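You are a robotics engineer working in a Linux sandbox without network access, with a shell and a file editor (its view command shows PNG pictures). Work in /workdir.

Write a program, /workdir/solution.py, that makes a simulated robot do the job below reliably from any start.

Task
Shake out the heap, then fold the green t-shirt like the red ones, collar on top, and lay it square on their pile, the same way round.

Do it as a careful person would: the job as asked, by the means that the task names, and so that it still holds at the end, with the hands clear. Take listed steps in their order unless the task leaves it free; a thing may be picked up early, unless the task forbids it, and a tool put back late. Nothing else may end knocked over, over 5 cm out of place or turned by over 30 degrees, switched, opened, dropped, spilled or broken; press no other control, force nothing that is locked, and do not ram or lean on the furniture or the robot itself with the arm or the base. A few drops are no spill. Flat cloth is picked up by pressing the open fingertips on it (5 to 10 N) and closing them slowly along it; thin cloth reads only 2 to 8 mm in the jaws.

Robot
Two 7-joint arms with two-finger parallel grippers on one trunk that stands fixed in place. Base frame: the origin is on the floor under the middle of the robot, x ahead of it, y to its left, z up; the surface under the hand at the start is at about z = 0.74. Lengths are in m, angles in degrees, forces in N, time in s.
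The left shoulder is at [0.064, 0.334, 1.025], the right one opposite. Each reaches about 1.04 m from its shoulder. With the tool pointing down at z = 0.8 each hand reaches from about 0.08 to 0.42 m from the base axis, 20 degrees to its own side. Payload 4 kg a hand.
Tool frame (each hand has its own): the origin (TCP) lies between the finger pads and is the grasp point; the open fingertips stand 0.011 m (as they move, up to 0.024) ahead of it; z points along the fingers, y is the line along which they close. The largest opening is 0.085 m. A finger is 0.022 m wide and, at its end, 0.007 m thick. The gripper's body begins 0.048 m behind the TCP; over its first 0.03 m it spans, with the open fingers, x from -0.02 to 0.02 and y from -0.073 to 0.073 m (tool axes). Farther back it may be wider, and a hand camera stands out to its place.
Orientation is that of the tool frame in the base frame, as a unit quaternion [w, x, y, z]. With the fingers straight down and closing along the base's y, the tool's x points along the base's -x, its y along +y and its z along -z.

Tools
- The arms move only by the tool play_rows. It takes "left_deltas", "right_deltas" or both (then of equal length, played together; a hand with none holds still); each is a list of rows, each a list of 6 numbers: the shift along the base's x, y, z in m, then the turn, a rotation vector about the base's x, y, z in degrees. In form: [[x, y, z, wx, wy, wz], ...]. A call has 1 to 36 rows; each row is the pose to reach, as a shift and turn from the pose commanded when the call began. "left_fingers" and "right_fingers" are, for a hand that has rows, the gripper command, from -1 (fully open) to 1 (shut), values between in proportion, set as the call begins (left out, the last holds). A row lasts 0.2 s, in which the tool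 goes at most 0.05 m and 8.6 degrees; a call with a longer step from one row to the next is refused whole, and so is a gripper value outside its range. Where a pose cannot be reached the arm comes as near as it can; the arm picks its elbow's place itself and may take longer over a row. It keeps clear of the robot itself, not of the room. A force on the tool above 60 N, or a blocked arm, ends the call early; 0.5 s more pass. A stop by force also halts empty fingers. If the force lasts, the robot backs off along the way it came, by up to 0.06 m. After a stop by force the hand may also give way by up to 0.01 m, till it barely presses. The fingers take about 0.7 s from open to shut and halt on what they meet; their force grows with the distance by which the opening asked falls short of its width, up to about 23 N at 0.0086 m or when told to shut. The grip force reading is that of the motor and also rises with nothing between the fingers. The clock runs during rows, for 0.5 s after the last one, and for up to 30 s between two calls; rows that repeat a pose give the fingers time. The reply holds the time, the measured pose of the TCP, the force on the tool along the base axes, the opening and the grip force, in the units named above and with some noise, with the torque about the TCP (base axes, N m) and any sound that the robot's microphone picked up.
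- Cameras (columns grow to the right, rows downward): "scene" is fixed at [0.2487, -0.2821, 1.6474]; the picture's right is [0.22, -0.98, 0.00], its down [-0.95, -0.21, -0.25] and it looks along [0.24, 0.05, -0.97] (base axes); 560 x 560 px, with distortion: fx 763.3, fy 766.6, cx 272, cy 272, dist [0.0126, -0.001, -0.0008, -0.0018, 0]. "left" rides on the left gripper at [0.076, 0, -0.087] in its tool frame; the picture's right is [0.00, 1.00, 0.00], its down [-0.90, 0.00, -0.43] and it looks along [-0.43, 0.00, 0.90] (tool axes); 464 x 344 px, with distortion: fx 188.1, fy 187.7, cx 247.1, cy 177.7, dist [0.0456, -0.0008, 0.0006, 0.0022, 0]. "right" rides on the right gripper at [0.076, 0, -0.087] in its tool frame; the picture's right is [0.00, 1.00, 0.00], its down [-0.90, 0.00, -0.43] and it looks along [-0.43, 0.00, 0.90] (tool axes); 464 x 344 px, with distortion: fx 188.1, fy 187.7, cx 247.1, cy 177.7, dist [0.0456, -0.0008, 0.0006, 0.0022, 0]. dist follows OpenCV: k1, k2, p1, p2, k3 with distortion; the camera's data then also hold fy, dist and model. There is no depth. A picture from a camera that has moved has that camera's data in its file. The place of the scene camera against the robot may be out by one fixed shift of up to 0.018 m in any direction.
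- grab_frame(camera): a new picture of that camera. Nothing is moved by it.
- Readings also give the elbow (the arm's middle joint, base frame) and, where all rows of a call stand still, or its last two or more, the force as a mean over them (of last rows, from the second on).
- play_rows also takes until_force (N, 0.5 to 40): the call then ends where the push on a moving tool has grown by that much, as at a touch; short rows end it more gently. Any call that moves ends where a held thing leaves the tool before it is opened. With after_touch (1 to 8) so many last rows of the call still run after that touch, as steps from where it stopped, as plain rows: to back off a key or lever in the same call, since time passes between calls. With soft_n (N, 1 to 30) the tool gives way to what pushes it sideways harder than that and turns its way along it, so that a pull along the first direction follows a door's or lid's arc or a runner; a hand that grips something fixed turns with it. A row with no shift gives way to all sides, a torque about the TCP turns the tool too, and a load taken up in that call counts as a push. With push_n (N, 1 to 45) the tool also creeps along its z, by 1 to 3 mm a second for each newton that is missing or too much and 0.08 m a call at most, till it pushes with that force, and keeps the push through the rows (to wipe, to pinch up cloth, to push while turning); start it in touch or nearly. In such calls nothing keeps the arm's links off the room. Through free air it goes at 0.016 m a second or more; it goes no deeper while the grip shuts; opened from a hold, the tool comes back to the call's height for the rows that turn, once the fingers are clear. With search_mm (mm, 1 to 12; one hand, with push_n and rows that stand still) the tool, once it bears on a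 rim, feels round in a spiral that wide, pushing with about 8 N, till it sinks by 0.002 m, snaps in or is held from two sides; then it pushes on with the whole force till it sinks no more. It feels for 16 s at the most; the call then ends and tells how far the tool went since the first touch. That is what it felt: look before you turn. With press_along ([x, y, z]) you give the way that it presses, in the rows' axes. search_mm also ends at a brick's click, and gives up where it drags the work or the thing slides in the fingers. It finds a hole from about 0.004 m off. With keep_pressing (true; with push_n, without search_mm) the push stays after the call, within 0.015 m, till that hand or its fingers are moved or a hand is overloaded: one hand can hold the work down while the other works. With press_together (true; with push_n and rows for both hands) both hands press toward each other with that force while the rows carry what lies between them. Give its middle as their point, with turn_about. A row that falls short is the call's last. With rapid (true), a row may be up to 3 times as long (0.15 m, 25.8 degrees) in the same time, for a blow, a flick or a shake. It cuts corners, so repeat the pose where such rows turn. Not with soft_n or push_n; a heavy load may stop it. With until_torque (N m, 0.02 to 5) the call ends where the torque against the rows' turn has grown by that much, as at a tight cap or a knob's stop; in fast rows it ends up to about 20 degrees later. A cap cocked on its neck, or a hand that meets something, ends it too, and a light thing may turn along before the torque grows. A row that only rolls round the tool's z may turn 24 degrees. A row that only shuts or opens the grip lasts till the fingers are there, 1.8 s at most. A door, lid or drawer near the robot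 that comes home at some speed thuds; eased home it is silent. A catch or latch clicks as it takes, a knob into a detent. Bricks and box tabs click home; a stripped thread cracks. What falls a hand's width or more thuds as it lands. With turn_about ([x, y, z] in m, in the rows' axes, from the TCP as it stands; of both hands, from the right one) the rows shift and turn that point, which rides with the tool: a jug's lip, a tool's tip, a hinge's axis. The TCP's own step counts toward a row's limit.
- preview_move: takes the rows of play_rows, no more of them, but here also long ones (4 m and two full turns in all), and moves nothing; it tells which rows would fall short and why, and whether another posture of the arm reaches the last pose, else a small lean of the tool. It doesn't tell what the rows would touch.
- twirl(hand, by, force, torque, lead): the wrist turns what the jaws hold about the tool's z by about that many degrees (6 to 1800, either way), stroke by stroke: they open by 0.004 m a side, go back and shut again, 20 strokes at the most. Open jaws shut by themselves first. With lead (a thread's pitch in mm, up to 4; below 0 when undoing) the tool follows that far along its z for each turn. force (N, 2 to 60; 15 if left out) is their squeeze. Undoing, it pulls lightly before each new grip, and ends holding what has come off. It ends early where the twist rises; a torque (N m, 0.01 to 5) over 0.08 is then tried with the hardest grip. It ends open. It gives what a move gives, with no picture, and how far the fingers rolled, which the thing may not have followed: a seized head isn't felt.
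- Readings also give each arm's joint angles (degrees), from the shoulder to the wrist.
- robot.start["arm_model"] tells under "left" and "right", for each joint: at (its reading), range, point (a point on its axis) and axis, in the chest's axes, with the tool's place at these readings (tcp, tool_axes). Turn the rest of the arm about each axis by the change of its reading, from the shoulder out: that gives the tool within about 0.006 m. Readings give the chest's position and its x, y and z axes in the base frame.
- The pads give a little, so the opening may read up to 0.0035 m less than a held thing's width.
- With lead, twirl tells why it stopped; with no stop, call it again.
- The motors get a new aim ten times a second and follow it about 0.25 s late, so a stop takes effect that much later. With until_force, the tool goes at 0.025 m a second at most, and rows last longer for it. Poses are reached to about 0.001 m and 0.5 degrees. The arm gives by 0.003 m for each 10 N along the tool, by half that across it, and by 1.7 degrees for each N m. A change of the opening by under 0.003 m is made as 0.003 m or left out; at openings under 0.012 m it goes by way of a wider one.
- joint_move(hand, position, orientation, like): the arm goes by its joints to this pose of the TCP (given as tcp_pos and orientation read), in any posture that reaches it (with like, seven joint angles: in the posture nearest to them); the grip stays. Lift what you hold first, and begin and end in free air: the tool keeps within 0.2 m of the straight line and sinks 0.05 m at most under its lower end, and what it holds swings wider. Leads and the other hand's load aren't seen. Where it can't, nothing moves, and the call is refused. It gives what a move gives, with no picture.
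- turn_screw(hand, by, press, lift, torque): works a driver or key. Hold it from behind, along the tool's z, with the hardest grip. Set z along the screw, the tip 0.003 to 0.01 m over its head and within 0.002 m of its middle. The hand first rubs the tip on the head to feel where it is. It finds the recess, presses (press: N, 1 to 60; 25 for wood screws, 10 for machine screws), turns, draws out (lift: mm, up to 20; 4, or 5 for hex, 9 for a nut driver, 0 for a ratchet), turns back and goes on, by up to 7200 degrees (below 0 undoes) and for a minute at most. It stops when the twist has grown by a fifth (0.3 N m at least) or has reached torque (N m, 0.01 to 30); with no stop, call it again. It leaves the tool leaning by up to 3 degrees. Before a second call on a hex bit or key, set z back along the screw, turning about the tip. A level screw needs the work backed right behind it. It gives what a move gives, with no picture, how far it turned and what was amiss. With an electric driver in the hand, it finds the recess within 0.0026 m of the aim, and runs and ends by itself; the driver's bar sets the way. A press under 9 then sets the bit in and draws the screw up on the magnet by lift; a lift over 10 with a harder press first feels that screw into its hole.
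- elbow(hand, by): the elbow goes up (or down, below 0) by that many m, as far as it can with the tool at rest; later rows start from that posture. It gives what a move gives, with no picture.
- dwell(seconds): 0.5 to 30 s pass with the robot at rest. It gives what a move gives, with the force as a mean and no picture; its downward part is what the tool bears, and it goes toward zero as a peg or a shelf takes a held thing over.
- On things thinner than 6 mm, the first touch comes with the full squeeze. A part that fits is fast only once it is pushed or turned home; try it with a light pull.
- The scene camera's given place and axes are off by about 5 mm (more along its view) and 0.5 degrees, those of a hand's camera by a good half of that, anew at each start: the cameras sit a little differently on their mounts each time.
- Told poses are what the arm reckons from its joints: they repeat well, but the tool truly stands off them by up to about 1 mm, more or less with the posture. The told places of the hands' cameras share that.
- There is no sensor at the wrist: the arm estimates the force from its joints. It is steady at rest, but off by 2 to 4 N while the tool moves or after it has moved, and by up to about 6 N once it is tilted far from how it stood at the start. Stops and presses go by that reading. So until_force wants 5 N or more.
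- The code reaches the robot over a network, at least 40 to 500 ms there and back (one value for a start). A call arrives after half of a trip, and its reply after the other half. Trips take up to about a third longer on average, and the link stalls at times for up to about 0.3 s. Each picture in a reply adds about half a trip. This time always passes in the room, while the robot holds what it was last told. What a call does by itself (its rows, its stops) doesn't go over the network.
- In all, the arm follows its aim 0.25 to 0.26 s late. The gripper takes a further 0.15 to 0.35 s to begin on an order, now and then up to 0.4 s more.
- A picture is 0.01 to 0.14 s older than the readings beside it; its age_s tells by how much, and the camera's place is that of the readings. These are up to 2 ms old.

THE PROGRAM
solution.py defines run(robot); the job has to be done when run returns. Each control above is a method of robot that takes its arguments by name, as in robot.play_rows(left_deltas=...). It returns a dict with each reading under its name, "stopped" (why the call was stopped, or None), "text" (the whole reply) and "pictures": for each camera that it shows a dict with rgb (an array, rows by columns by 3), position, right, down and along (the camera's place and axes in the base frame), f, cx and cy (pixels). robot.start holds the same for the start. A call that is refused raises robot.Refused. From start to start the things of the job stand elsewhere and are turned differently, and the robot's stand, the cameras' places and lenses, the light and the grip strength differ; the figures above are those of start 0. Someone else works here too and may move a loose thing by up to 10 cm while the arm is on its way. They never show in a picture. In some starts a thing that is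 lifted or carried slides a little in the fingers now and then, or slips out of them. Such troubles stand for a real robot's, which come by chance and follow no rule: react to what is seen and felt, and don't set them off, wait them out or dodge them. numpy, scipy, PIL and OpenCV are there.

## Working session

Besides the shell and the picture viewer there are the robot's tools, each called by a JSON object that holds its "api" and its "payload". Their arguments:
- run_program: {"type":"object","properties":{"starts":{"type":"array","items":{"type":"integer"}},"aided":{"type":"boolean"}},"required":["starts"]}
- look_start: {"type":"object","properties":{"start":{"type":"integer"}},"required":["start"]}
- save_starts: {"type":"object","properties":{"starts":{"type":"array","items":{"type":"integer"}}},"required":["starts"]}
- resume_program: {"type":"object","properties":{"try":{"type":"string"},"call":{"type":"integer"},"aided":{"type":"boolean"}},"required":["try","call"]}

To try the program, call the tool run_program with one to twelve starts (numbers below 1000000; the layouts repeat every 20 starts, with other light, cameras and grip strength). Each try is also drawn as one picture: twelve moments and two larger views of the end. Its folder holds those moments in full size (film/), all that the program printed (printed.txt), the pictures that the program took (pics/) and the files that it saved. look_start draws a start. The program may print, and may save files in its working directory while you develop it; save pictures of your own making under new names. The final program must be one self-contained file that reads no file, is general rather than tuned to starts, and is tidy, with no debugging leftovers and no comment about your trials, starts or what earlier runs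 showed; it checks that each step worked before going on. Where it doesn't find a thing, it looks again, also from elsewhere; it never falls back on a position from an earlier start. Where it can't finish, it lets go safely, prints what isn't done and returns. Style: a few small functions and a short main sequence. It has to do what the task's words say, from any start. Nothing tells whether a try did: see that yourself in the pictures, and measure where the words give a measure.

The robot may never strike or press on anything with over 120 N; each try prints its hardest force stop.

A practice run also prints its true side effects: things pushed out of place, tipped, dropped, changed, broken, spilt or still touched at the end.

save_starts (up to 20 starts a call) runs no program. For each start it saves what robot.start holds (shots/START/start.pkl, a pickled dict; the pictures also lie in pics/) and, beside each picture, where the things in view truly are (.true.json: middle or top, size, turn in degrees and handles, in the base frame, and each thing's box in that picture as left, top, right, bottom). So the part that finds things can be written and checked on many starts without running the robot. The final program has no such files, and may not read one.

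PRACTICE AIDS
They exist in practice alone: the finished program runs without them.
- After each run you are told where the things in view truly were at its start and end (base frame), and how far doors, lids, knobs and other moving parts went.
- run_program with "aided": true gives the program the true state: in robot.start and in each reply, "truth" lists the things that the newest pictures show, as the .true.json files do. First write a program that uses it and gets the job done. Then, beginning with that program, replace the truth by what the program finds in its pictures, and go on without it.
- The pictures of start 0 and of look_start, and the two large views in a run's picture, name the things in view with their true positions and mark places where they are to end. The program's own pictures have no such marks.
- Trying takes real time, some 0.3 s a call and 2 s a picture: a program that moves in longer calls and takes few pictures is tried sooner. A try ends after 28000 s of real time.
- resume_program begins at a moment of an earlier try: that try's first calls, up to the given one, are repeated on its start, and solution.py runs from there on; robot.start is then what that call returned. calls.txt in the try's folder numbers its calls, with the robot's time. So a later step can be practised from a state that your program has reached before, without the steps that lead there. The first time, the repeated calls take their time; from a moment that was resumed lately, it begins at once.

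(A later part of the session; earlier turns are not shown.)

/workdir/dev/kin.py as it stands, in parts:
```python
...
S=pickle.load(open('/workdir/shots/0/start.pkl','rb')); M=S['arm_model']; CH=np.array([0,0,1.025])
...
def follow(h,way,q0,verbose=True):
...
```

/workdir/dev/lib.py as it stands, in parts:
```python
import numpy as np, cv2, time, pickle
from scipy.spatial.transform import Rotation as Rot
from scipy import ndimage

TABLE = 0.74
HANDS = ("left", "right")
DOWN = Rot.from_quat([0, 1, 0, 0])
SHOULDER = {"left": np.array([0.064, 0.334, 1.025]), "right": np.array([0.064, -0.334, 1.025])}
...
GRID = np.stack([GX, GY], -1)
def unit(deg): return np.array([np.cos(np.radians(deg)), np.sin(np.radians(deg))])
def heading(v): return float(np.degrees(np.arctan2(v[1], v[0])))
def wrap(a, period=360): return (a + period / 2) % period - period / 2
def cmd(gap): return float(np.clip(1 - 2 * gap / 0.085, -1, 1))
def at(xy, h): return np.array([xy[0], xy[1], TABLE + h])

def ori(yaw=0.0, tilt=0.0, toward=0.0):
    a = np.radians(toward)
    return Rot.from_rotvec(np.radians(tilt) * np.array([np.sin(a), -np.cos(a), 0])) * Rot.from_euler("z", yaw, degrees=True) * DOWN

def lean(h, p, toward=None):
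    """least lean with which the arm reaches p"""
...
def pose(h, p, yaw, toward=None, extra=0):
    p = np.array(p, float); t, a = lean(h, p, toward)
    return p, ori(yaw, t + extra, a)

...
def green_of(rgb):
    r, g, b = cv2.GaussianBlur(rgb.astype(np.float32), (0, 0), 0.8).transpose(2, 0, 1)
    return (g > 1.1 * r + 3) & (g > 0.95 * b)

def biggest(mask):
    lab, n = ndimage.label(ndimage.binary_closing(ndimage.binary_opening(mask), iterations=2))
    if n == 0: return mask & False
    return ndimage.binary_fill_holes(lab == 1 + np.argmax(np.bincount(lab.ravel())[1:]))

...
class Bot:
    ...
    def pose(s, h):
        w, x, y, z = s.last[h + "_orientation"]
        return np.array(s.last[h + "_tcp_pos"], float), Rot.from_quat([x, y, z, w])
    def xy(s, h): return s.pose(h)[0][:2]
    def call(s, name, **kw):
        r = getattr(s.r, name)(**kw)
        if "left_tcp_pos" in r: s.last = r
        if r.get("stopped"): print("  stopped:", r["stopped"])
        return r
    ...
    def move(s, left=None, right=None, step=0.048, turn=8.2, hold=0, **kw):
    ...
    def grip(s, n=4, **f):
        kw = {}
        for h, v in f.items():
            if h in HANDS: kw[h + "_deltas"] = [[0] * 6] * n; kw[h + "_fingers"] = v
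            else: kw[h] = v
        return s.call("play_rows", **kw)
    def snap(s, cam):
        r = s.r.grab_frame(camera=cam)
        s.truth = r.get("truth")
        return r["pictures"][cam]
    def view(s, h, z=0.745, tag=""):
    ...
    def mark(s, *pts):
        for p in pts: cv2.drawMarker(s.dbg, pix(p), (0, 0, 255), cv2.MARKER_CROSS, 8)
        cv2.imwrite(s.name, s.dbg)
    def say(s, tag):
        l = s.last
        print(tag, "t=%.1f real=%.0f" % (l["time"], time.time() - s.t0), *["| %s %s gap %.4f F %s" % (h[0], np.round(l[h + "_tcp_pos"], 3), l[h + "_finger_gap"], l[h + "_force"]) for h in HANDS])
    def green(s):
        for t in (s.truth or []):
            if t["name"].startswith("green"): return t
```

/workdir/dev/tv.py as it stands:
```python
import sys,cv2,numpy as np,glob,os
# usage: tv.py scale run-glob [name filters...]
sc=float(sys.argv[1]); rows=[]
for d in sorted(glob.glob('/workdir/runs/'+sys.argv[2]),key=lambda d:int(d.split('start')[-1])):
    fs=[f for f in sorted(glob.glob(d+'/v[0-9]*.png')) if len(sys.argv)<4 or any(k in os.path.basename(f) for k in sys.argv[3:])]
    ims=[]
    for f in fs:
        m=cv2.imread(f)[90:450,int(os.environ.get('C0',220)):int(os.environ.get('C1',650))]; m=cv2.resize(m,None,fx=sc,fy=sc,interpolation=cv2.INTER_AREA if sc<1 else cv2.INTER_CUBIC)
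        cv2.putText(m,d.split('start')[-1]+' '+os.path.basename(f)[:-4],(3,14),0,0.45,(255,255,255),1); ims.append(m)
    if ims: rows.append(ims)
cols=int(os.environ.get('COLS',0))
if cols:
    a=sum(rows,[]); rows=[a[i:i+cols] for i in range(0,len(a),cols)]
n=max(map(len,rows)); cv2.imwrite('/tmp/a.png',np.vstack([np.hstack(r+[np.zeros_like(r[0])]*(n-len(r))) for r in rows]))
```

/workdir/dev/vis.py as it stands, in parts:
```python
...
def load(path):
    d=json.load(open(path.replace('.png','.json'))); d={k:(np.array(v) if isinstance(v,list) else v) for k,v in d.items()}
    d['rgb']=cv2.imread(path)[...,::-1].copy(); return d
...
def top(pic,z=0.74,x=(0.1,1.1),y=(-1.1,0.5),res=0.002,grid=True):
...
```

View /tmp/a.png

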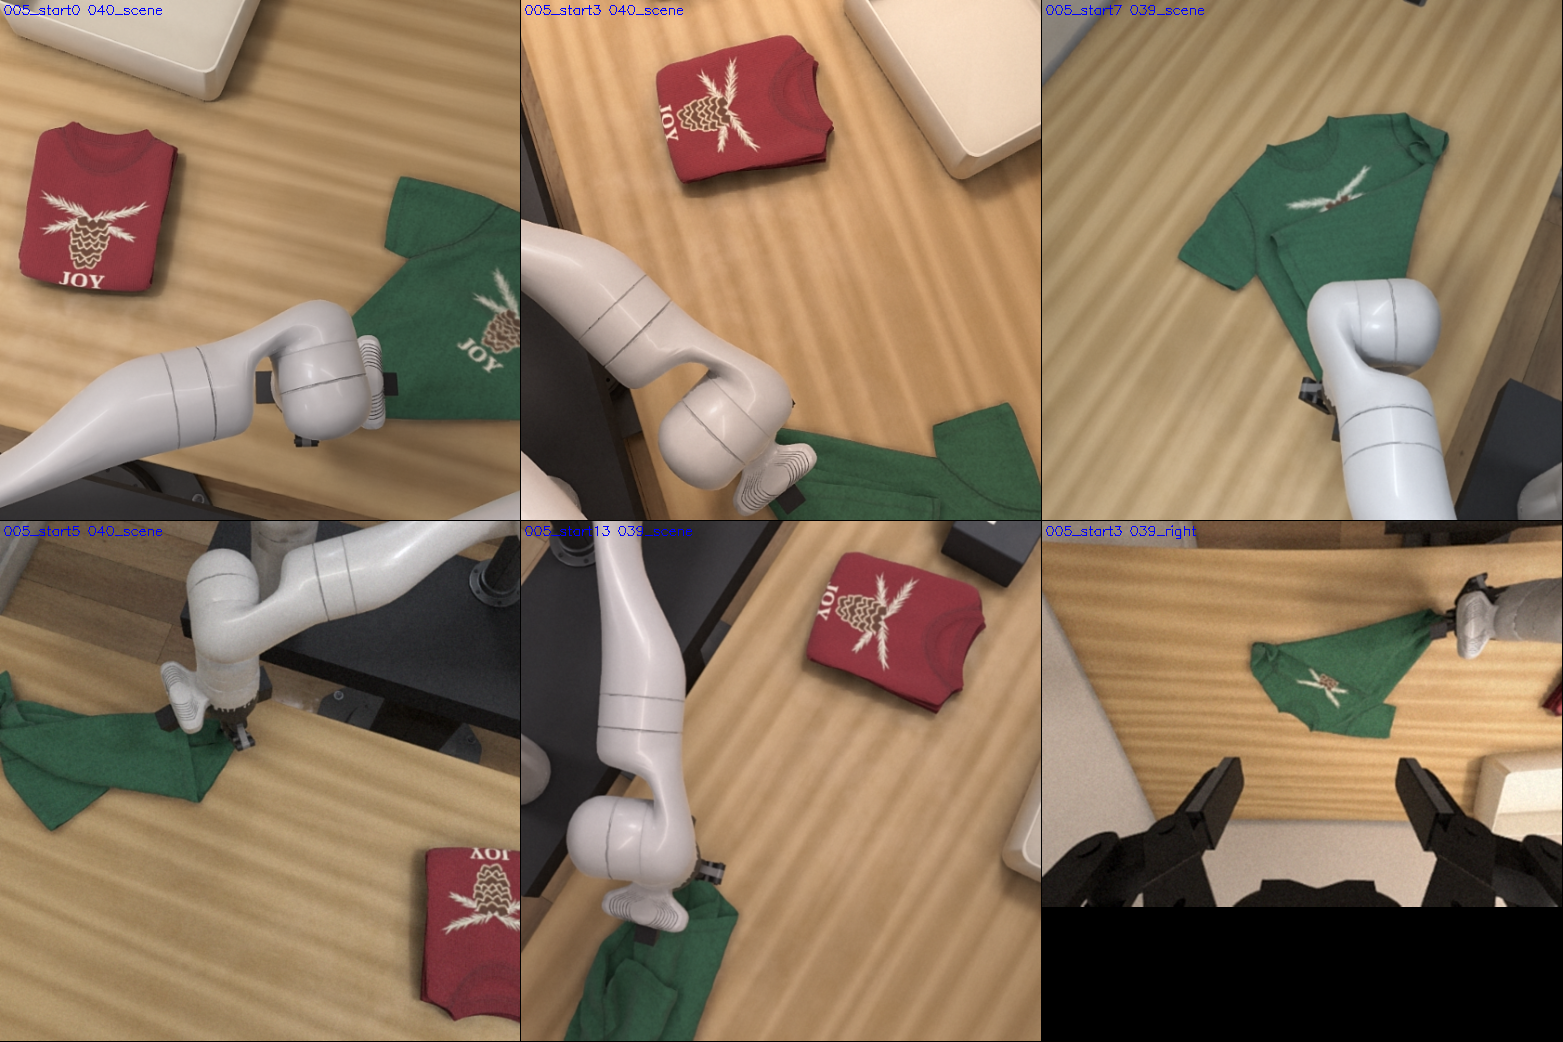

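```bash
cd /workdir; python3 - <<'EOF'
s=open('dev/lib.py').read()
s=s.replace("import numpy as np, cv2, time, pickle\n","import numpy as np, cv2, time, pickle\nLOG = []\ndef print(*a):\n    LOG.append(' '.join(map(str, a))); open('log.txt', 'w').write('\\n'.join(LOG) + '\\n')\n")
open('dev/lib.py','w').write(s)
EOF
cat > dev/mid.py <<'EOF'
YAW = {"left": 125.0, "right": 100.0}

def go(b, **ways):
    """ways: hand=[(xyz, yaw)...]"""
    kw = {k: ways.pop(k) for k in list(ways) if k not in HANDS}
    out = {h: [pose(h, p, y) for p, y in w] for h, w in ways.items()}
    for h, w in ways.items(): YAW[h] = w[-1][1]
    return b.move(**out, **kw)

def turn_to(b, **targets):
    """free move with a yaw change made the long way if needed"""
    kw = {k: targets.pop(k) for k in list(targets) if k not in HANDS}
    ways = {}
    n = max(int(abs(y - YAW[h]) // 80) + 1 for h, (p, y) in targets.items())
    for h, (p, y) in targets.items():
        p0 = b.pose(h)[0]
        ways[h] = [(p0 + (np.array(p) - p0) * k / n, YAW[h] + (y - YAW[h]) * k / n) for k in range(1, n + 1)]
    return go(b, **ways, **kw)

def grip_pose(h, p, along, yaw_near):
    """along: wanted heading of the pads' faces (tool x); returns yaw, tilt, toward"""
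    q = at(p, 0.03); radial = heading(q - SHOULDER[h])
    if lean(h, at(p, 0.10))[0] <= 2:
        return yaw_near + wrap(along - yaw_near, 180), 0.0, radial
    best = None
    for dev in range(-40, 41, 5):
        t, a = lean(h, q, radial + dev)
        cost = abs(wrap(a - along, 180)) + 1.5 * t
        if best is None or cost < best[0]: best = (cost, t, a)
    _, t, a = best
    return a + 180, t, a

def pinch(b, tag, gap=0.04, **spots):
    ways, ups = {}, {}
    for h, (p, along) in spots.items():
        yaw, t, a = grip_pose(h, p, along, 125); R = ori(yaw, t, a)
        q = at(p, 0.007 + 0.011 * np.sin(np.radians(t))) - R.apply([0, 0, 0.022])
        ways[h] = [(q + [0, 0, 0.06], R), (q, R)]; ups[h] = (q + [0, 0, 0.11], yaw)
    turn_to(b, **ups, **{h + "_fingers": cmd(gap) for h in spots})
    b.move(**ways); b.say(tag + " down")
    b.grip(2, **{h: cmd(gap) for h in spots}, push_n=7, press_along=[0, 0, -1]); b.say(tag + " press")
    b.grip(1, **{h: 1 for h in spots}, push_n=7, press_along=[0, 0, -1]); b.say(tag + " shut")

def shake(b, hands, n=2, amp=0.07):
    rows = [[0, 0, dz, 0, 0, 0] for dz in [amp, amp, 0, 0] * n]
    b.call("play_rows", rapid=True, **{h + "_deltas": rows for h in hands})

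def release(b, *hands):
    b.grip(1, **{h: cmd(0.045) for h in hands})
    go(b, **{h: [(b.pose(h)[0] + [0, 0, 0.10], YAW[h])] for h in hands})

def survey(b, tag, y=-0.52, park=True):
    R = ori(180, 0, 0)
    tg = {"right": ([0.70, y, 1.22], 180)}
    if park: tg["left"] = ([0.38, 0.02, 1.05], YAW["left"])
    turn_to(b, **tg)
    return b.view("right", tag=tag)

def tip_along(mask, u, inset=0.018):
    P = GRID[mask]; d = P @ u
    far = P[np.argmax(d)]
    near = P[np.linalg.norm(P - far, axis=1) < 0.05]
    v = near.mean(0) - far
    return far + inset * v / np.linalg.norm(v), heading(v)

A = np.array([0.47, -0.30]); U = unit(-84)
def draw_out(b, L=0.46):
    p = b.xy("right"); y = YAW["right"]
    b.move(right=[pose("right", at(p, 0.2), y), pose("right", at(A, L), y, extra=25)]); b.say("hung")
    shake(b, ["right"], 1)
    go(b, right=[(at(A + U * L * 0.5, L * 0.5), (y + 100) / 2), (at(A + U * L, 0.045), 100)]); b.say("laid")

def carry(b, steps, **kw):
    """steps: (centre xy, heading left->right, span, height)"""
    a0 = heading(b.xy("right") - b.xy("left")); y0 = dict(YAW)
    ways = {h: [(at(np.array(c) + s * unit(a) * D / 2, z), float(np.clip(y0[h] + wrap(a - a0), 10, 270))) for c, a, D, z in steps] for h, s in zip(HANDS, (-1, 1))}
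    return go(b, **ways, **kw)

def pair(b):
    l, r = b.xy("left"), b.xy("right")
    return (l + r) / 2, heading(r - l), float(np.linalg.norm(r - l))
EOF
cat > dev/e4.py <<'EOF'
def run(robot):
    b = Bot(robot)
    YAW.update(left=0, right=0)
    c = np.array(b.green()["centre"])
    LL = (np.array([0.40, -0.20, 1.12]), ori(10, 10, -60))
    turn_to(b, left=([0.38, 0.02, 1.05], 10), right=([c[0], c[1], 0.92], 100), right_fingers=cmd(0.05))
    b.move(right=([c[0], c[1], 0.826], None)); b.grip(1, right=1); b.say("shut")
    for k in range(5):
        draw_out(b)
        b.move(left=LL); YAW["left"] = 10
        rgb, seen = b.view("left", tag="strip")
        m = biggest(green_of(rgb))
        if m.sum() > 50:
            tip, a = tip_along(m, -U); b.mark(tip)
            D = np.linalg.norm(tip - b.xy("right")); print("strip length", D)
            if D > 0.385: break
        release(b, "right")
        turn_to(b, left=([0.38, 0.02, 1.05], 10), right=([0.5, -0.6, 1.05], 100))
        rgb, seen = b.view("right", tag="strip")
        tip, a = tip_along(biggest(green_of(rgb)), -U); b.mark(tip)
        pinch(b, "E1", 0.035, right=(tip, a))
    pinch(b, "E2", 0.035, left=(tip, a))
    c, a, D = pair(b); print("span", D)
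    carry(b, [(c, a, D, 0.15), ([0.40, -0.50], -86, D, 0.35)]); b.say("diag up")
    shake(b, HANDS, 1)
    carry(b, [([0.66, -0.47], -80, D, 0.04)]); b.say("diag laid")
    release(b, *HANDS)
    survey(b, "diag")
    g = b.green(); S = [np.array(q[:2]) for q in g["own_corners"][2:]]; neck = np.array(g["neck"][:2])
    S.sort(key=lambda p: np.linalg.norm(p - SHOULDER["left"][:2]))
    cen = np.array(g["centre"][:2])
    P = [p + 0.016 * ((neck + cen) / 2 - p) / np.linalg.norm((neck + cen) / 2 - p) for p in S]; b.mark(*P)
    pinch(b, "S", 0.04, left=(P[0], heading(neck - S[0])), right=(P[1], heading(neck - S[1])))
    c, a, D = pair(b); print("span", D)
    D2 = 0.43
    carry(b, [(c, a, D, 0.15), ([0.66, -0.46], -80, D2, 0.42)]); b.say("S up"); b.snap("scene"); print(b.green())
    shake(b, HANDS, 1)
    carry(b, [([0.66, -0.46], -80, D2, 0.36), ([0.36, -0.53], -88, D2, 0.04)]); b.say("S laid")
    b.snap("left"); b.snap("right")
    release(b, *HANDS)
    survey(b, "flat"); b.snap("scene")
    turn_to(b, right=([0.72, -0.52, 1.05], 180)); b.view("right", tag="flat")
    turn_to(b, right=([0.52, -0.52, 1.05], 180)); b.view("right", tag="flat"); b.say("end")
EOF
cat dev/lib.py dev/mid.py dev/e4.py > solution.py; cd dev; python3 - <<'EOF'
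from kin import *
from lib import *
from lib import ori
import builtins
for p in [[.7,-.52,1.22],[.65,-.52,1.22],[.65,-.52,1.15],[.72,-.52,1.05]]: builtins.print(p,lean('right',np.array(p)))
EOF
```

```text
[0.7, -0.52, 1.22] (27.0, -16.301708344307382)
[0.65, -0.52, 1.22] (20.0, -17.609758029967146)
[0.65, -0.52, 1.15] (12.0, -17.609758029967146)
[0.72, -0.52, 1.05] (11.0, -15.829973455300731)
```

```bash
cd /workdir; python3 - <<'EOF'
s=open('dev/mid.py').read()
a=s.index('def survey'); e=s.index('def tip_along')
s=s[:a]+'''def survey(b, tag, y=-0.58, z=1.21):
    left = pose("left", [0.38, 0.05, 1.05], YAW["left"])
    if abs(YAW["right"] - 90) > 150: turn_to(b, right=([0.5, y, 1.0], 150))
    b.move(left=left, right=([0.52, y, z], ori(90, 20, 40))); YAW["right"] = 90
    return b.view("right", tag=tag)

'''+s[e:]
open('dev/mid.py','w').write(s)
s=open('dev/e4.py').read()
s=s.replace('''turn_to(b, right=([0.72, -0.52, 1.05], 180)); b.view("right", tag="flat")
    turn_to(b, right=([0.52, -0.52, 1.05], 180)); b.view("right", tag="flat")''','''survey(b, "flat", -0.66, 1.05); survey(b, "flat", -0.46, 1.05)''')
open('dev/e4.py','w').write(s)
EOF
cat dev/lib.py dev/mid.py dev/e4.py > solution.py; cd dev; python3 - <<'EOF'
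from kin import *
follow('right',[([.5,-.4,.95],ori(100)),([0.52, -.58, 1.21], ori(90, 20, 40)),([0.52, -.66, 1.05], ori(90, 20, 40))],S['right_joint angles'])
follow('left',[([.38,.02,1.05],ori(10)),([0.40, -0.20, 1.12], ori(10, 10, -60))],S['left_joint angles'])
EOF
cat > fake.py <<'EOF'
"""Kinematic stand-in for dry runs: catches coding errors only."""
import pickle,sys,json,numpy as np,os
from scipy.spatial.transform import Rotation as Rot
class Fake:
    class Refused(Exception): pass
    def __init__(s,n=0):
        s.start=pickle.load(open(f'/workdir/shots/{n}/start.pkl','rb')); s.start['truth']=json.load(open(f'/workdir/shots/{n}/pics/000_left.true.json'))['things']; s.s=dict(s.start)
    def play_rows(s,**kw):
        s.s=dict(s.s)
        for h in ('left','right'):
            rows=kw.get(h+'_deltas')
            if rows is None: continue
            rows=np.array(rows,float); assert 1<=len(rows)<=36
            d=np.diff(np.vstack([np.zeros(6),rows]),axis=0); k=3 if kw.get('rapid') else 1
            assert np.linalg.norm(d[:,:3],axis=1).max()<=0.0501*k
            Rs=Rot.from_rotvec(np.vstack([np.zeros(3),rows[:,3:]]),degrees=True); assert np.degrees((Rs[1:]*Rs[:-1].inv()).magnitude()).max()<=8.6*k
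            w,x,y,z=s.s[h+'_orientation']; q=(Rs[-1]*Rot.from_quat([x,y,z,w])).as_quat()
            s.s[h+'_orientation']=[q[3],*q[:3]]; s.s[h+'_tcp_pos']=list(np.array(s.s[h+'_tcp_pos'])+rows[-1,:3])
            if h+'_fingers' in kw: s.s[h+'_finger_gap']=max(0.004,(1-kw[h+'_fingers'])*0.0425)
        s.s['time']+=0.5+0.2*len(rows if rows is not None else kw['left_deltas']); return s.s
    def grab_frame(s,camera): return s.s
if __name__=='__main__':
    os.makedirs('/tmp/dry',exist_ok=True); os.chdir('/tmp/dry'); g={}; exec(open('/workdir/solution.py').read(),g); f=Fake(); g['run'](f); print('dry ok',f.s['time'])
EOF
python3 fake.py
```

```text
right [ 0.5  -0.4   0.95] err 0.000 worst 0.000 [ -6.  24.   5.  95.  -2.  61. -69.] elbow [ 0.23 -0.35  1.41]
right [ 0.52 -0.58  1.21] err 0.000 worst 0.000 [-36.  28.   9.  43. -25. 106. -54.] elbow [ 0.22 -0.45  1.4 ]
right [ 0.52 -0.66  1.05] err 0.000 worst 0.000 [-42.  34.   9.  62. -25.  85. -38.] elbow [ 0.23 -0.49  1.37]
left [0.38 0.02 1.05] err 0.000 worst 0.000 [ 36.  20. -12.  82.   4.  79. 122.] elbow [0.18 0.25 1.42]
left [ 0.4  -0.2   1.12] err 0.000 worst 0.000 [ 53.  41. -12.  35.   8.  95. 110.] elbow [0.23 0.11 1.34]
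dry ok 47.300000000000004
```

{"api": "run_program", "payload": {"starts": [0,2,3,5,7,8,13,14], "aided": true}}

```text
start 0: the program ran to its end; ended at 98 s after 51 calls; force stops 0; side effects: none; picture: runs/006_start0/film.png
truly, at the start (base frame, m): green t-shirt middle [0.492, -0.402, 0.77], its own corners (two of the hem, then the upper outer ends) [[0.562, -0.394, 0.742], [0.507, -0.401, 0.741], [0.455, -0.301, 0.741], [0.551, -0.478, 0.741]], the middle of its top edge [0.405, -0.376, 0.744], 20% lying open; folded red t-shirt middle [0.497, -0.013, 0.771], turned -83.0 degrees; folded red t-shirt middle [0.509, -0.004, 0.75], turned -86.0 degrees
truly, at the end (base frame, m): green t-shirt middle [0.449, -0.541, 0.747], its own corners (two of the hem, then the upper outer ends) [[0.644, -0.365, 0.753], [0.661, -0.662, 0.743], [0.373, -0.786, 0.755], [0.332, -0.314, 0.754]], the middle of its top edge [0.4, -0.553, 0.746], 74% lying open; folded red t-shirt middle [0.497, -0.013, 0.771], turned -83.0 degrees; folded red t-shirt middle [0.509, -0.004, 0.75], turned -86.0 degrees; label feeder middle [0.451, 0.26, 0.777], turned -90.0 degrees

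start 2: the program ran to its end; ended at 168 s after 90 calls; force stops 0; side effects: none; picture: runs/006_start2/film.png
truly, at the start (base frame, m): green t-shirt middle [0.559, -0.327, 0.77], its own corners (two of the hem, then the upper outer ends) [[0.488, -0.335, 0.742], [0.543, -0.329, 0.741], [0.595, -0.429, 0.741], [0.499, -0.252, 0.741]], the middle of its top edge [0.645, -0.354, 0.744], 20% lying open; folded red t-shirt middle [0.489, 0.053, 0.771], turned -90.0 degrees; folded red t-shirt middle [0.499, 0.055, 0.75], turned -93.0 degrees; address label middle [0.458, 0.31, 0.815], turned -90.0 degrees; label feeder middle [0.501, 0.31, 0.777], turned -90.0 degrees; shirt basket middle [0.844, 0.08, 0.782], turned -83.0 degrees
truly, at the end (base frame, m): green t-shirt middle [0.475, -0.526, 0.748], its own corners (two of the hem, then the upper outer ends) [[0.653, -0.374, 0.742], [0.652, -0.641, 0.748], [0.354, -0.759, 0.741], [0.351, -0.291, 0.753]], the middle of its top edge [0.37, -0.515, 0.747], 77% lying open; folded red t-shirt middle [0.489, 0.053, 0.771], turned -90.0 degrees; folded red t-shirt middle [0.499, 0.055, 0.75], turned -93.0 degrees; address label middle [0.458, 0.31, 0.815], turned -90.0 degrees; label feeder middle [0.501, 0.31, 0.777], turned -90.0 degrees

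start 3: the program ran to its end; ended at 99 s after 51 calls; force stops 0; side effects: none; picture: runs/006_start3/film.png
truly, at the start (base frame, m): green t-shirt middle [0.491, -0.303, 0.77], its own corners (two of the hem, then the upper outer ends) [[0.562, -0.295, 0.742], [0.507, -0.301, 0.741], [0.455, -0.201, 0.741], [0.551, -0.378, 0.741]], the middle of its top edge [0.405, -0.276, 0.744], 20% lying open; folded red t-shirt middle [0.46, 0.074, 0.771], turned -97.0 degrees; folded red t-shirt middle [0.47, 0.071, 0.75], turned -99.0 degrees
truly, at the end (base frame, m): green t-shirt middle [0.428, -0.532, 0.747], its own corners (two of the hem, then the upper outer ends) [[0.614, -0.362, 0.749], [0.623, -0.671, 0.747], [0.373, -0.78, 0.752], [0.346, -0.309, 0.747]], the middle of its top edge [0.425, -0.534, 0.742], 68% lying open; folded red t-shirt middle [0.46, 0.074, 0.771], turned -97.0 degrees; folded red t-shirt middle [0.47, 0.071, 0.75], turned -99.0 degrees; address label middle [0.408, 0.36, 0.815], turned -90.0 degrees; label feeder middle [0.451, 0.36, 0.777], turned -90.0 degrees

start 5: the program ran to its end; ended at 124 s after 64 calls; force stops 0; side effects: none; picture: runs/006_start5/film.png
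truly, at the start (base frame, m): green t-shirt middle [0.559, -0.277, 0.77], its own corners (two of the hem, then the upper outer ends) [[0.488, -0.285, 0.742], [0.543, -0.279, 0.741], [0.595, -0.379, 0.741], [0.499, -0.202, 0.741]], the middle of its top edge [0.645, -0.304, 0.744], 20% lying open; folded red t-shirt middle [0.485, 0.101, 0.771], turned -75.0 degrees; folded red t-shirt middle [0.495, 0.113, 0.75], turned -78.0 degrees; address label middle [0.458, 0.36, 0.815], turned -90.0 degrees
truly, at the end (base frame, m): green t-shirt middle [0.46, -0.521, 0.748], its own corners (two of the hem, then the upper outer ends) [[0.658, -0.381, 0.745], [0.682, -0.662, 0.746], [0.355, -0.761, 0.741], [0.35, -0.3, 0.755]], the middle of its top edge [0.324, -0.519, 0.747], 81% lying open; folded red t-shirt middle [0.485, 0.101, 0.771], turned -75.0 degrees; folded red t-shirt middle [0.495, 0.113, 0.75], turned -78.0 degrees; address label middle [0.458, 0.36, 0.815], turned -90.0 degrees; label feeder middle [0.501, 0.36, 0.777], turned -90.0 degrees

start 7: the program ran to its end; ended at 106 s after 51 calls; force stops 0; side effects: none; picture: runs/006_start7/film.png
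truly, at the start (base frame, m): green t-shirt middle [0.491, -0.403, 0.77], its own corners (two of the hem, then the upper outer ends) [[0.562, -0.395, 0.742], [0.507, -0.401, 0.741], [0.455, -0.301, 0.741], [0.551, -0.478, 0.741]], the middle of its top edge [0.405, -0.376, 0.744], 20% lying open; folded red t-shirt middle [0.408, 0.059, 0.771], turned -96.0 degrees; address label middle [0.408, 0.26, 0.815], turned -90.0 degrees; label feeder middle [0.451, 0.26, 0.777], turned -90.0 degrees
truly, at the end (base frame, m): green t-shirt middle [0.424, -0.533, 0.747], its own corners (two of the hem, then the upper outer ends) [[0.594, -0.368, 0.749], [0.616, -0.666, 0.747], [0.37, -0.774, 0.751], [0.354, -0.323, 0.751]], the middle of its top edge [0.429, -0.533, 0.742], 65% lying open; folded red t-shirt middle [0.408, 0.059, 0.771], turned -96.0 degrees; folded red t-shirt middle [0.418, 0.056, 0.75], turned -98.0 degrees; address label middle [0.408, 0.26, 0.815], turned -90.0 degrees; label feeder middle [0.451, 0.26, 0.777], turned -90.0 degrees

start 8: the program ran to its end; ended at 111 s after 51 calls; force stops 0; side effects: none; picture: runs/006_start8/film.png
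truly, at the start (base frame, m): green t-shirt middle [0.492, -0.302, 0.77], its own corners (two of the hem, then the upper outer ends) [[0.562, -0.294, 0.742], [0.507, -0.301, 0.741], [0.455, -0.201, 0.741], [0.551, -0.378, 0.741]], the middle of its top edge [0.405, -0.276, 0.744], 20% lying open; folded red t-shirt middle [0.435, 0.06, 0.771], turned -100.0 degrees; folded red t-shirt middle [0.445, 0.057, 0.75], turned -102.0 degrees; address label middle [0.408, 0.36, 0.815], turned -90.0 degrees
truly, at the end (base frame, m): green t-shirt middle [0.439, -0.516, 0.748], its own corners (two of the hem, then the upper outer ends) [[0.618, -0.343, 0.751], [0.638, -0.647, 0.742], [0.376, -0.763, 0.748], [0.354, -0.298, 0.749]], the middle of its top edge [0.425, -0.525, 0.744], 69% lying open; folded red t-shirt middle [0.435, 0.06, 0.771], turned -100.0 degrees; folded red t-shirt middle [0.445, 0.057, 0.75], turned -102.0 degrees; address label middle [0.408, 0.36, 0.815], turned -90.0 degrees; label feeder middle [0.451, 0.36, 0.777], turned -90.0 degrees

start 13: the program ran to its end; ended at 98 s after 51 calls; force stops 0; side effects: none; picture: runs/006_start13/film.png
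truly, at the start (base frame, m): green t-shirt middle [0.509, -0.327, 0.77], its own corners (two of the hem, then the upper outer ends) [[0.438, -0.335, 0.742], [0.493, -0.329, 0.741], [0.545, -0.429, 0.741], [0.449, -0.252, 0.741]], the middle of its top edge [0.595, -0.354, 0.744], 20% lying open; folded red t-shirt middle [0.406, 0.107, 0.771], turned -79.0 degrees; folded red t-shirt middle [0.416, 0.119, 0.75], turned -82.0 degrees; address label middle [0.408, 0.31, 0.815], turned -90.0 degrees; label feeder middle [0.451, 0.31, 0.777], turned -90.0 degrees
truly, at the end (base frame, m): green t-shirt middle [0.542, -0.294, 0.759], its own corners (two of the hem, then the upper outer ends) [[0.604, -0.299, 0.76], [0.66, -0.221, 0.742], [0.607, -0.346, 0.741], [0.356, -0.291, 0.754]], the middle of its top edge [0.529, -0.269, 0.742], 31% lying open; folded red t-shirt middle [0.406, 0.107, 0.771], turned -79.0 degrees; folded red t-shirt middle [0.416, 0.119, 0.75], turned -82.0 degrees; address label middle [0.408, 0.31, 0.815], turned -90.0 degrees; label feeder middle [0.451, 0.31, 0.777], turned -90.0 degrees

start 14: the program ran to its end; ended at 211 s after 98 calls; force stops 2, the hardest at 60 N; side effects: none; picture: runs/006_start14/film.png
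truly, at the start (base frame, m): green t-shirt middle [0.509, -0.377, 0.77], its own corners (two of the hem, then the upper outer ends) [[0.438, -0.385, 0.742], [0.493, -0.379, 0.741], [0.545, -0.479, 0.741], [0.449, -0.302, 0.741]], the middle of its top edge [0.595, -0.404, 0.744], 20% lying open; folded red t-shirt middle [0.447, -0.019, 0.771], turned -99.0 degrees; folded red t-shirt middle [0.457, -0.022, 0.75], turned -102.0 degrees; address label middle [0.408, 0.26, 0.815], turned -90.0 degrees; label feeder middle [0.451, 0.26, 0.777], turned -90.0 degrees
truly, at the end (base frame, m): green t-shirt middle [0.458, -0.513, 0.747], its own corners (two of the hem, then the upper outer ends) [[0.676, -0.625, 0.742], [0.619, -0.331, 0.752], [0.351, -0.296, 0.757], [0.378, -0.767, 0.753]], the middle of its top edge [0.44, -0.519, 0.747], 72% lying open; folded red t-shirt middle [0.447, -0.019, 0.771], turned -99.0 degrees; folded red t-shirt middle [0.457, -0.022, 0.75], turned -102.0 degrees; address label middle [0.408, 0.26, 0.815], turned -90.0 degrees; label feeder middle [0.451, 0.26, 0.777], turned -90.0 degrees
```

```bash
cd /workdir; COLS=6 python3 dev/tv.py 0.75 '006_start*' diag 'flat' ; grep -E "short|stopped|length|span|end" runs/006_*/log.txt | cut -c6-110
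```

```text
006_start0/log.txt:strip length 0.22863448286075633
006_start0/log.txt:strip length 0.38841796469960116
006_start0/log.txt:span 0.39392702369855265
006_start0/log.txt:  short left 0.01 0.9 [63.3, 45.0, 2.4, 35.7, -1.7, 80.1, 12.7]
006_start0/log.txt:span 0.38602603539139685
006_start0/log.txt:end t=97.8 real=857 | l [0.38  0.05  1.049] gap 0.0455 F [-0.3, 1.5, 0.4] | r [ 0.52  
006_start13/log.txt:strip length 0.25821917353520496
006_start13/log.txt:strip length 0.39130006179962723
006_start13/log.txt:span 0.40143666997423144
006_start13/log.txt:  short left 0.011 0.9 [62.1, 44.1, -0.9, 37.6, 0.1, 79.0, 10.8]
006_start13/log.txt:span 0.3464577607732291
006_start13/log.txt:  stopped: stopped in row 12 (right hand): the held thing left the tool; the commande
006_start13/log.txt:  short left 0.008 1.0 [42.7, 44.2, -10.5, 35.9, 10.3, 59.0, 58.4]
006_start13/log.txt:end t=97.8 real=939 | l [0.379 0.051 1.05 ] gap 0.0453 F [-1.0, -1.1, -1.0] | r [ 0.5
006_start14/log.txt:strip length 0.24623342795547265
006_start14/log.txt:strip length 0.28745730554975
006_start14/log.txt:strip length 0.322194348241345
006_start14/log.txt:strip length 0.33221733864264413
006_start14/log.txt:strip length 0.33538355978626727
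006_start14/log.txt:  short left 0.04 7.1 [61.6, 64.0, 18.1, 39.0, -25.8, 42.3, 39.5]
006_start14/log.txt:  short left 0.134 20.9 [61.6, 64.0, 18.1, 38.9, -25.8, 42.3, 39.5]
006_start14/log.txt:span 0.06204167953883906
006_start14/log.txt:  short left 0.235 10.2 [61.6, 63.0, 18.0, 39.6, -25.6, 42.2, 40.0]
006_start14/log.txt:  short right 0.358 4.3 [-1.9, 47.3, 23.9, 95.7, -27.7, 43.8, -65.5]
006_start14/log.txt:  stopped: stopped in row 4 (right hand): the force on the tool passed its limit at 6
006_start14/log.txt:  stopped: stopped in row 4 (left hand): the force on the tool passed its limit at 60
006_start14/log.txt:  short left 0.044 9.5 [47.7, 80.5, -17.9, 40.3, 53.6, 9.3, -10.4]
006_start14/log.txt:  short right 0.034 2.1 [-2.7, 57.3, 27.0, 69.8, -25.5, 60.7, -74.1]
006_start14/log.txt:  short right 0.009 2.0 [-11.2, 41.0, 4.7, 78.1, -5.1, 62.3, 15.0]
006_start14/log.txt:  short left 0.009 1.5 [62.6, 76.9, -8.3, 38.4, 50.1, 26.5, -53.3]
006_start14/log.txt:  short right 0.009 2.1 [-6.3, 48.3, 7.0, 88.1, -5.4, 42.7, 11.1]
006_start14/log.txt:span 0.07977831785642014
006_start14/log.txt:end t=209.8 real=1558 | l [0.38 0.05 1.05] gap 0.0449 F [0.2, -0.1, 0.2] | r [ 0.52  
006_start2/log.txt:strip length 0.24795996246380966
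006_start2/log.txt:strip length 0.35694881118281957
006_start2/log.txt:strip length 0.29468948329101746
006_start2/log.txt:strip length 0.29198892867594034
006_start2/log.txt:strip length 0.3878082165034223
006_start2/log.txt:span 0.3939352738712287
006_start2/log.txt:  short left 0.009 0.5 [64.5, 44.3, 5.7, 37.0, -4.8, 79.1, 0.4]
006_start2/log.txt:span 0.30361113286571034
006_start2/log.txt:end t=167.9 real=1354 | l [0.38  0.05  1.049] gap 0.0452 F [-2.0, -0.7, -0.5] | r [ 0.
006_start3/log.txt:strip length 0.21810770206086866
006_start3/log.txt:strip length 0.3969494390351835
006_start3/log.txt:span 0.3995768011283939
006_start3/log.txt:  short left 0.008 0.7 [64.5, 44.1, 6.9, 37.2, -5.8, 79.6, -4.0]
006_start3/log.txt:span 0.37759814618189
006_start3/log.txt:  short left 0.01 0.7 [43.4, 44.0, -7.0, 36.2, 6.1, 58.7, 59.4]
006_start3/log.txt:end t=98.6 real=921 | l [0.38 0.05 1.05] gap 0.0451 F [-0.7, 1.7, 0.4] | r [ 0.52  -0.
006_start5/log.txt:strip length 0.24970687647317638
006_start5/log.txt:strip length 0.31754841849520765
006_start5/log.txt:strip length 0.40574206718327466
006_start5/log.txt:span 0.41235686001326566
006_start5/log.txt:span 0.41568509715889507
006_start5/log.txt:end t=123.4 real=996 | l [0.38 0.05 1.05] gap 0.0448 F [3.3, -0.2, 1.6] | r [ 0.52  -0
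006_start7/log.txt:strip length 0.22004350522768162
006_start7/log.txt:strip length 0.3936121357756249
006_start7/log.txt:span 0.3989963658982373
006_start7/log.txt:span 0.3654669342088283
006_start7/log.txt:end t=106.1 real=993 | l [0.381 0.05  1.05 ] gap 0.0443 F [1.4, 0.0, -0.7] | r [ 0.519
006_start8/log.txt:strip length 0.22249667694543815
006_start8/log.txt:strip length 0.4037419189880325
006_start8/log.txt:span 0.4101965382594056
006_start8/log.txt:  short left 0.009 0.6 [66.2, 44.4, 12.3, 36.7, -10.1, 81.1, 14.8]
006_start8/log.txt:span 0.39172809447370505
006_start8/log.txt:  short left 0.011 1.1 [50.1, 43.8, 14.5, 36.6, -13.5, 59.5, 65.3]
006_start8/log.txt:  short right 0.009 0.6 [-24.5, 40.5, 12.8, 34.7, -10.9, 77.9, -17.9]
006_start8/log.txt:end t=111.0 real=958 | l [0.38 0.05 1.05] gap 0.0452 F [-0.5, 2.0, -0.8] | r [ 0.519 -
```

View /tmp/a.png

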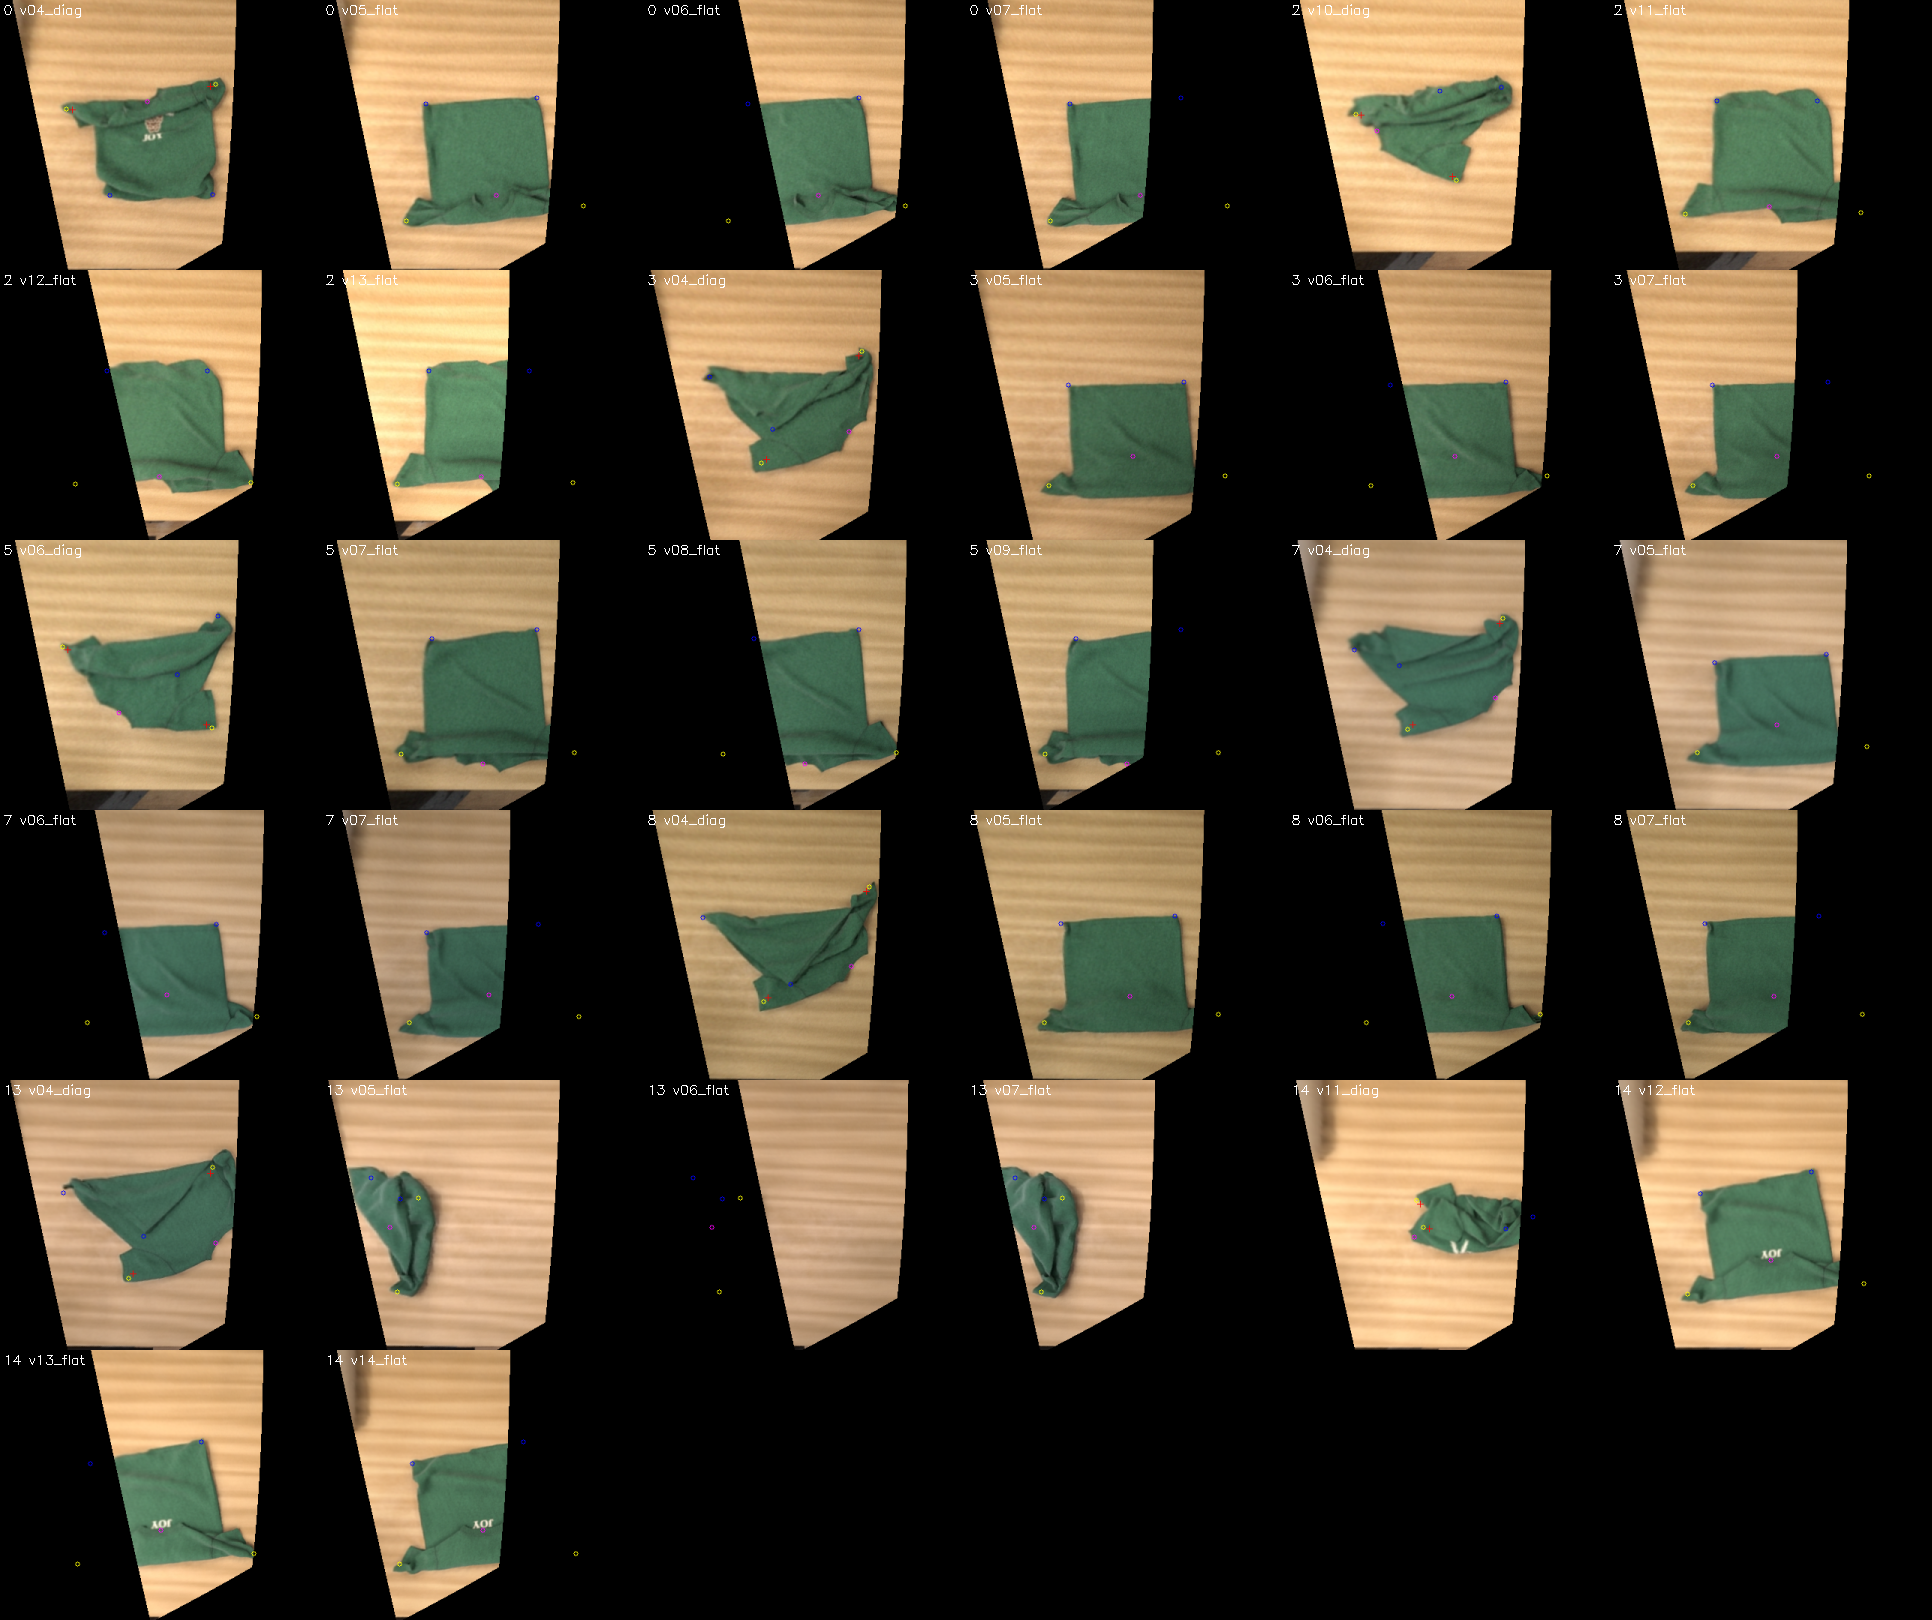

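```bash
cd /workdir/dev; python3 - <<'EOF'
from vis import *
import glob
p=load(sorted(glob.glob('../runs/005_start7/pics/*scene.png'))[-1])
a=top(p,0.745,(0.28,0.72),(-0.82,-0.26),0.0007)
p=load(sorted(glob.glob('../runs/006_start5/pics/*scene.png'))[-1])
b=top(p,0.745,(0.28,0.72),(-0.82,-0.26),0.0007)
p=load(sorted(glob.glob('../runs/005_start0/pics/*right.png'))[-1])
c=top(p,0.745,(0.28,0.72),(-0.82,-0.26),0.0007)
p=load(sorted(glob.glob('../runs/006_start0/pics/*scene.png'))[-1])
d=top(p,0.745,(0.28,0.72),(-0.82,-0.26),0.0007)
cv2.imwrite('/tmp/a.png',np.vstack([np.hstack([a,b]),np.hstack([c,d])]))
print(a.shape)
EOF
```

```text
(629, 800, 3)
```

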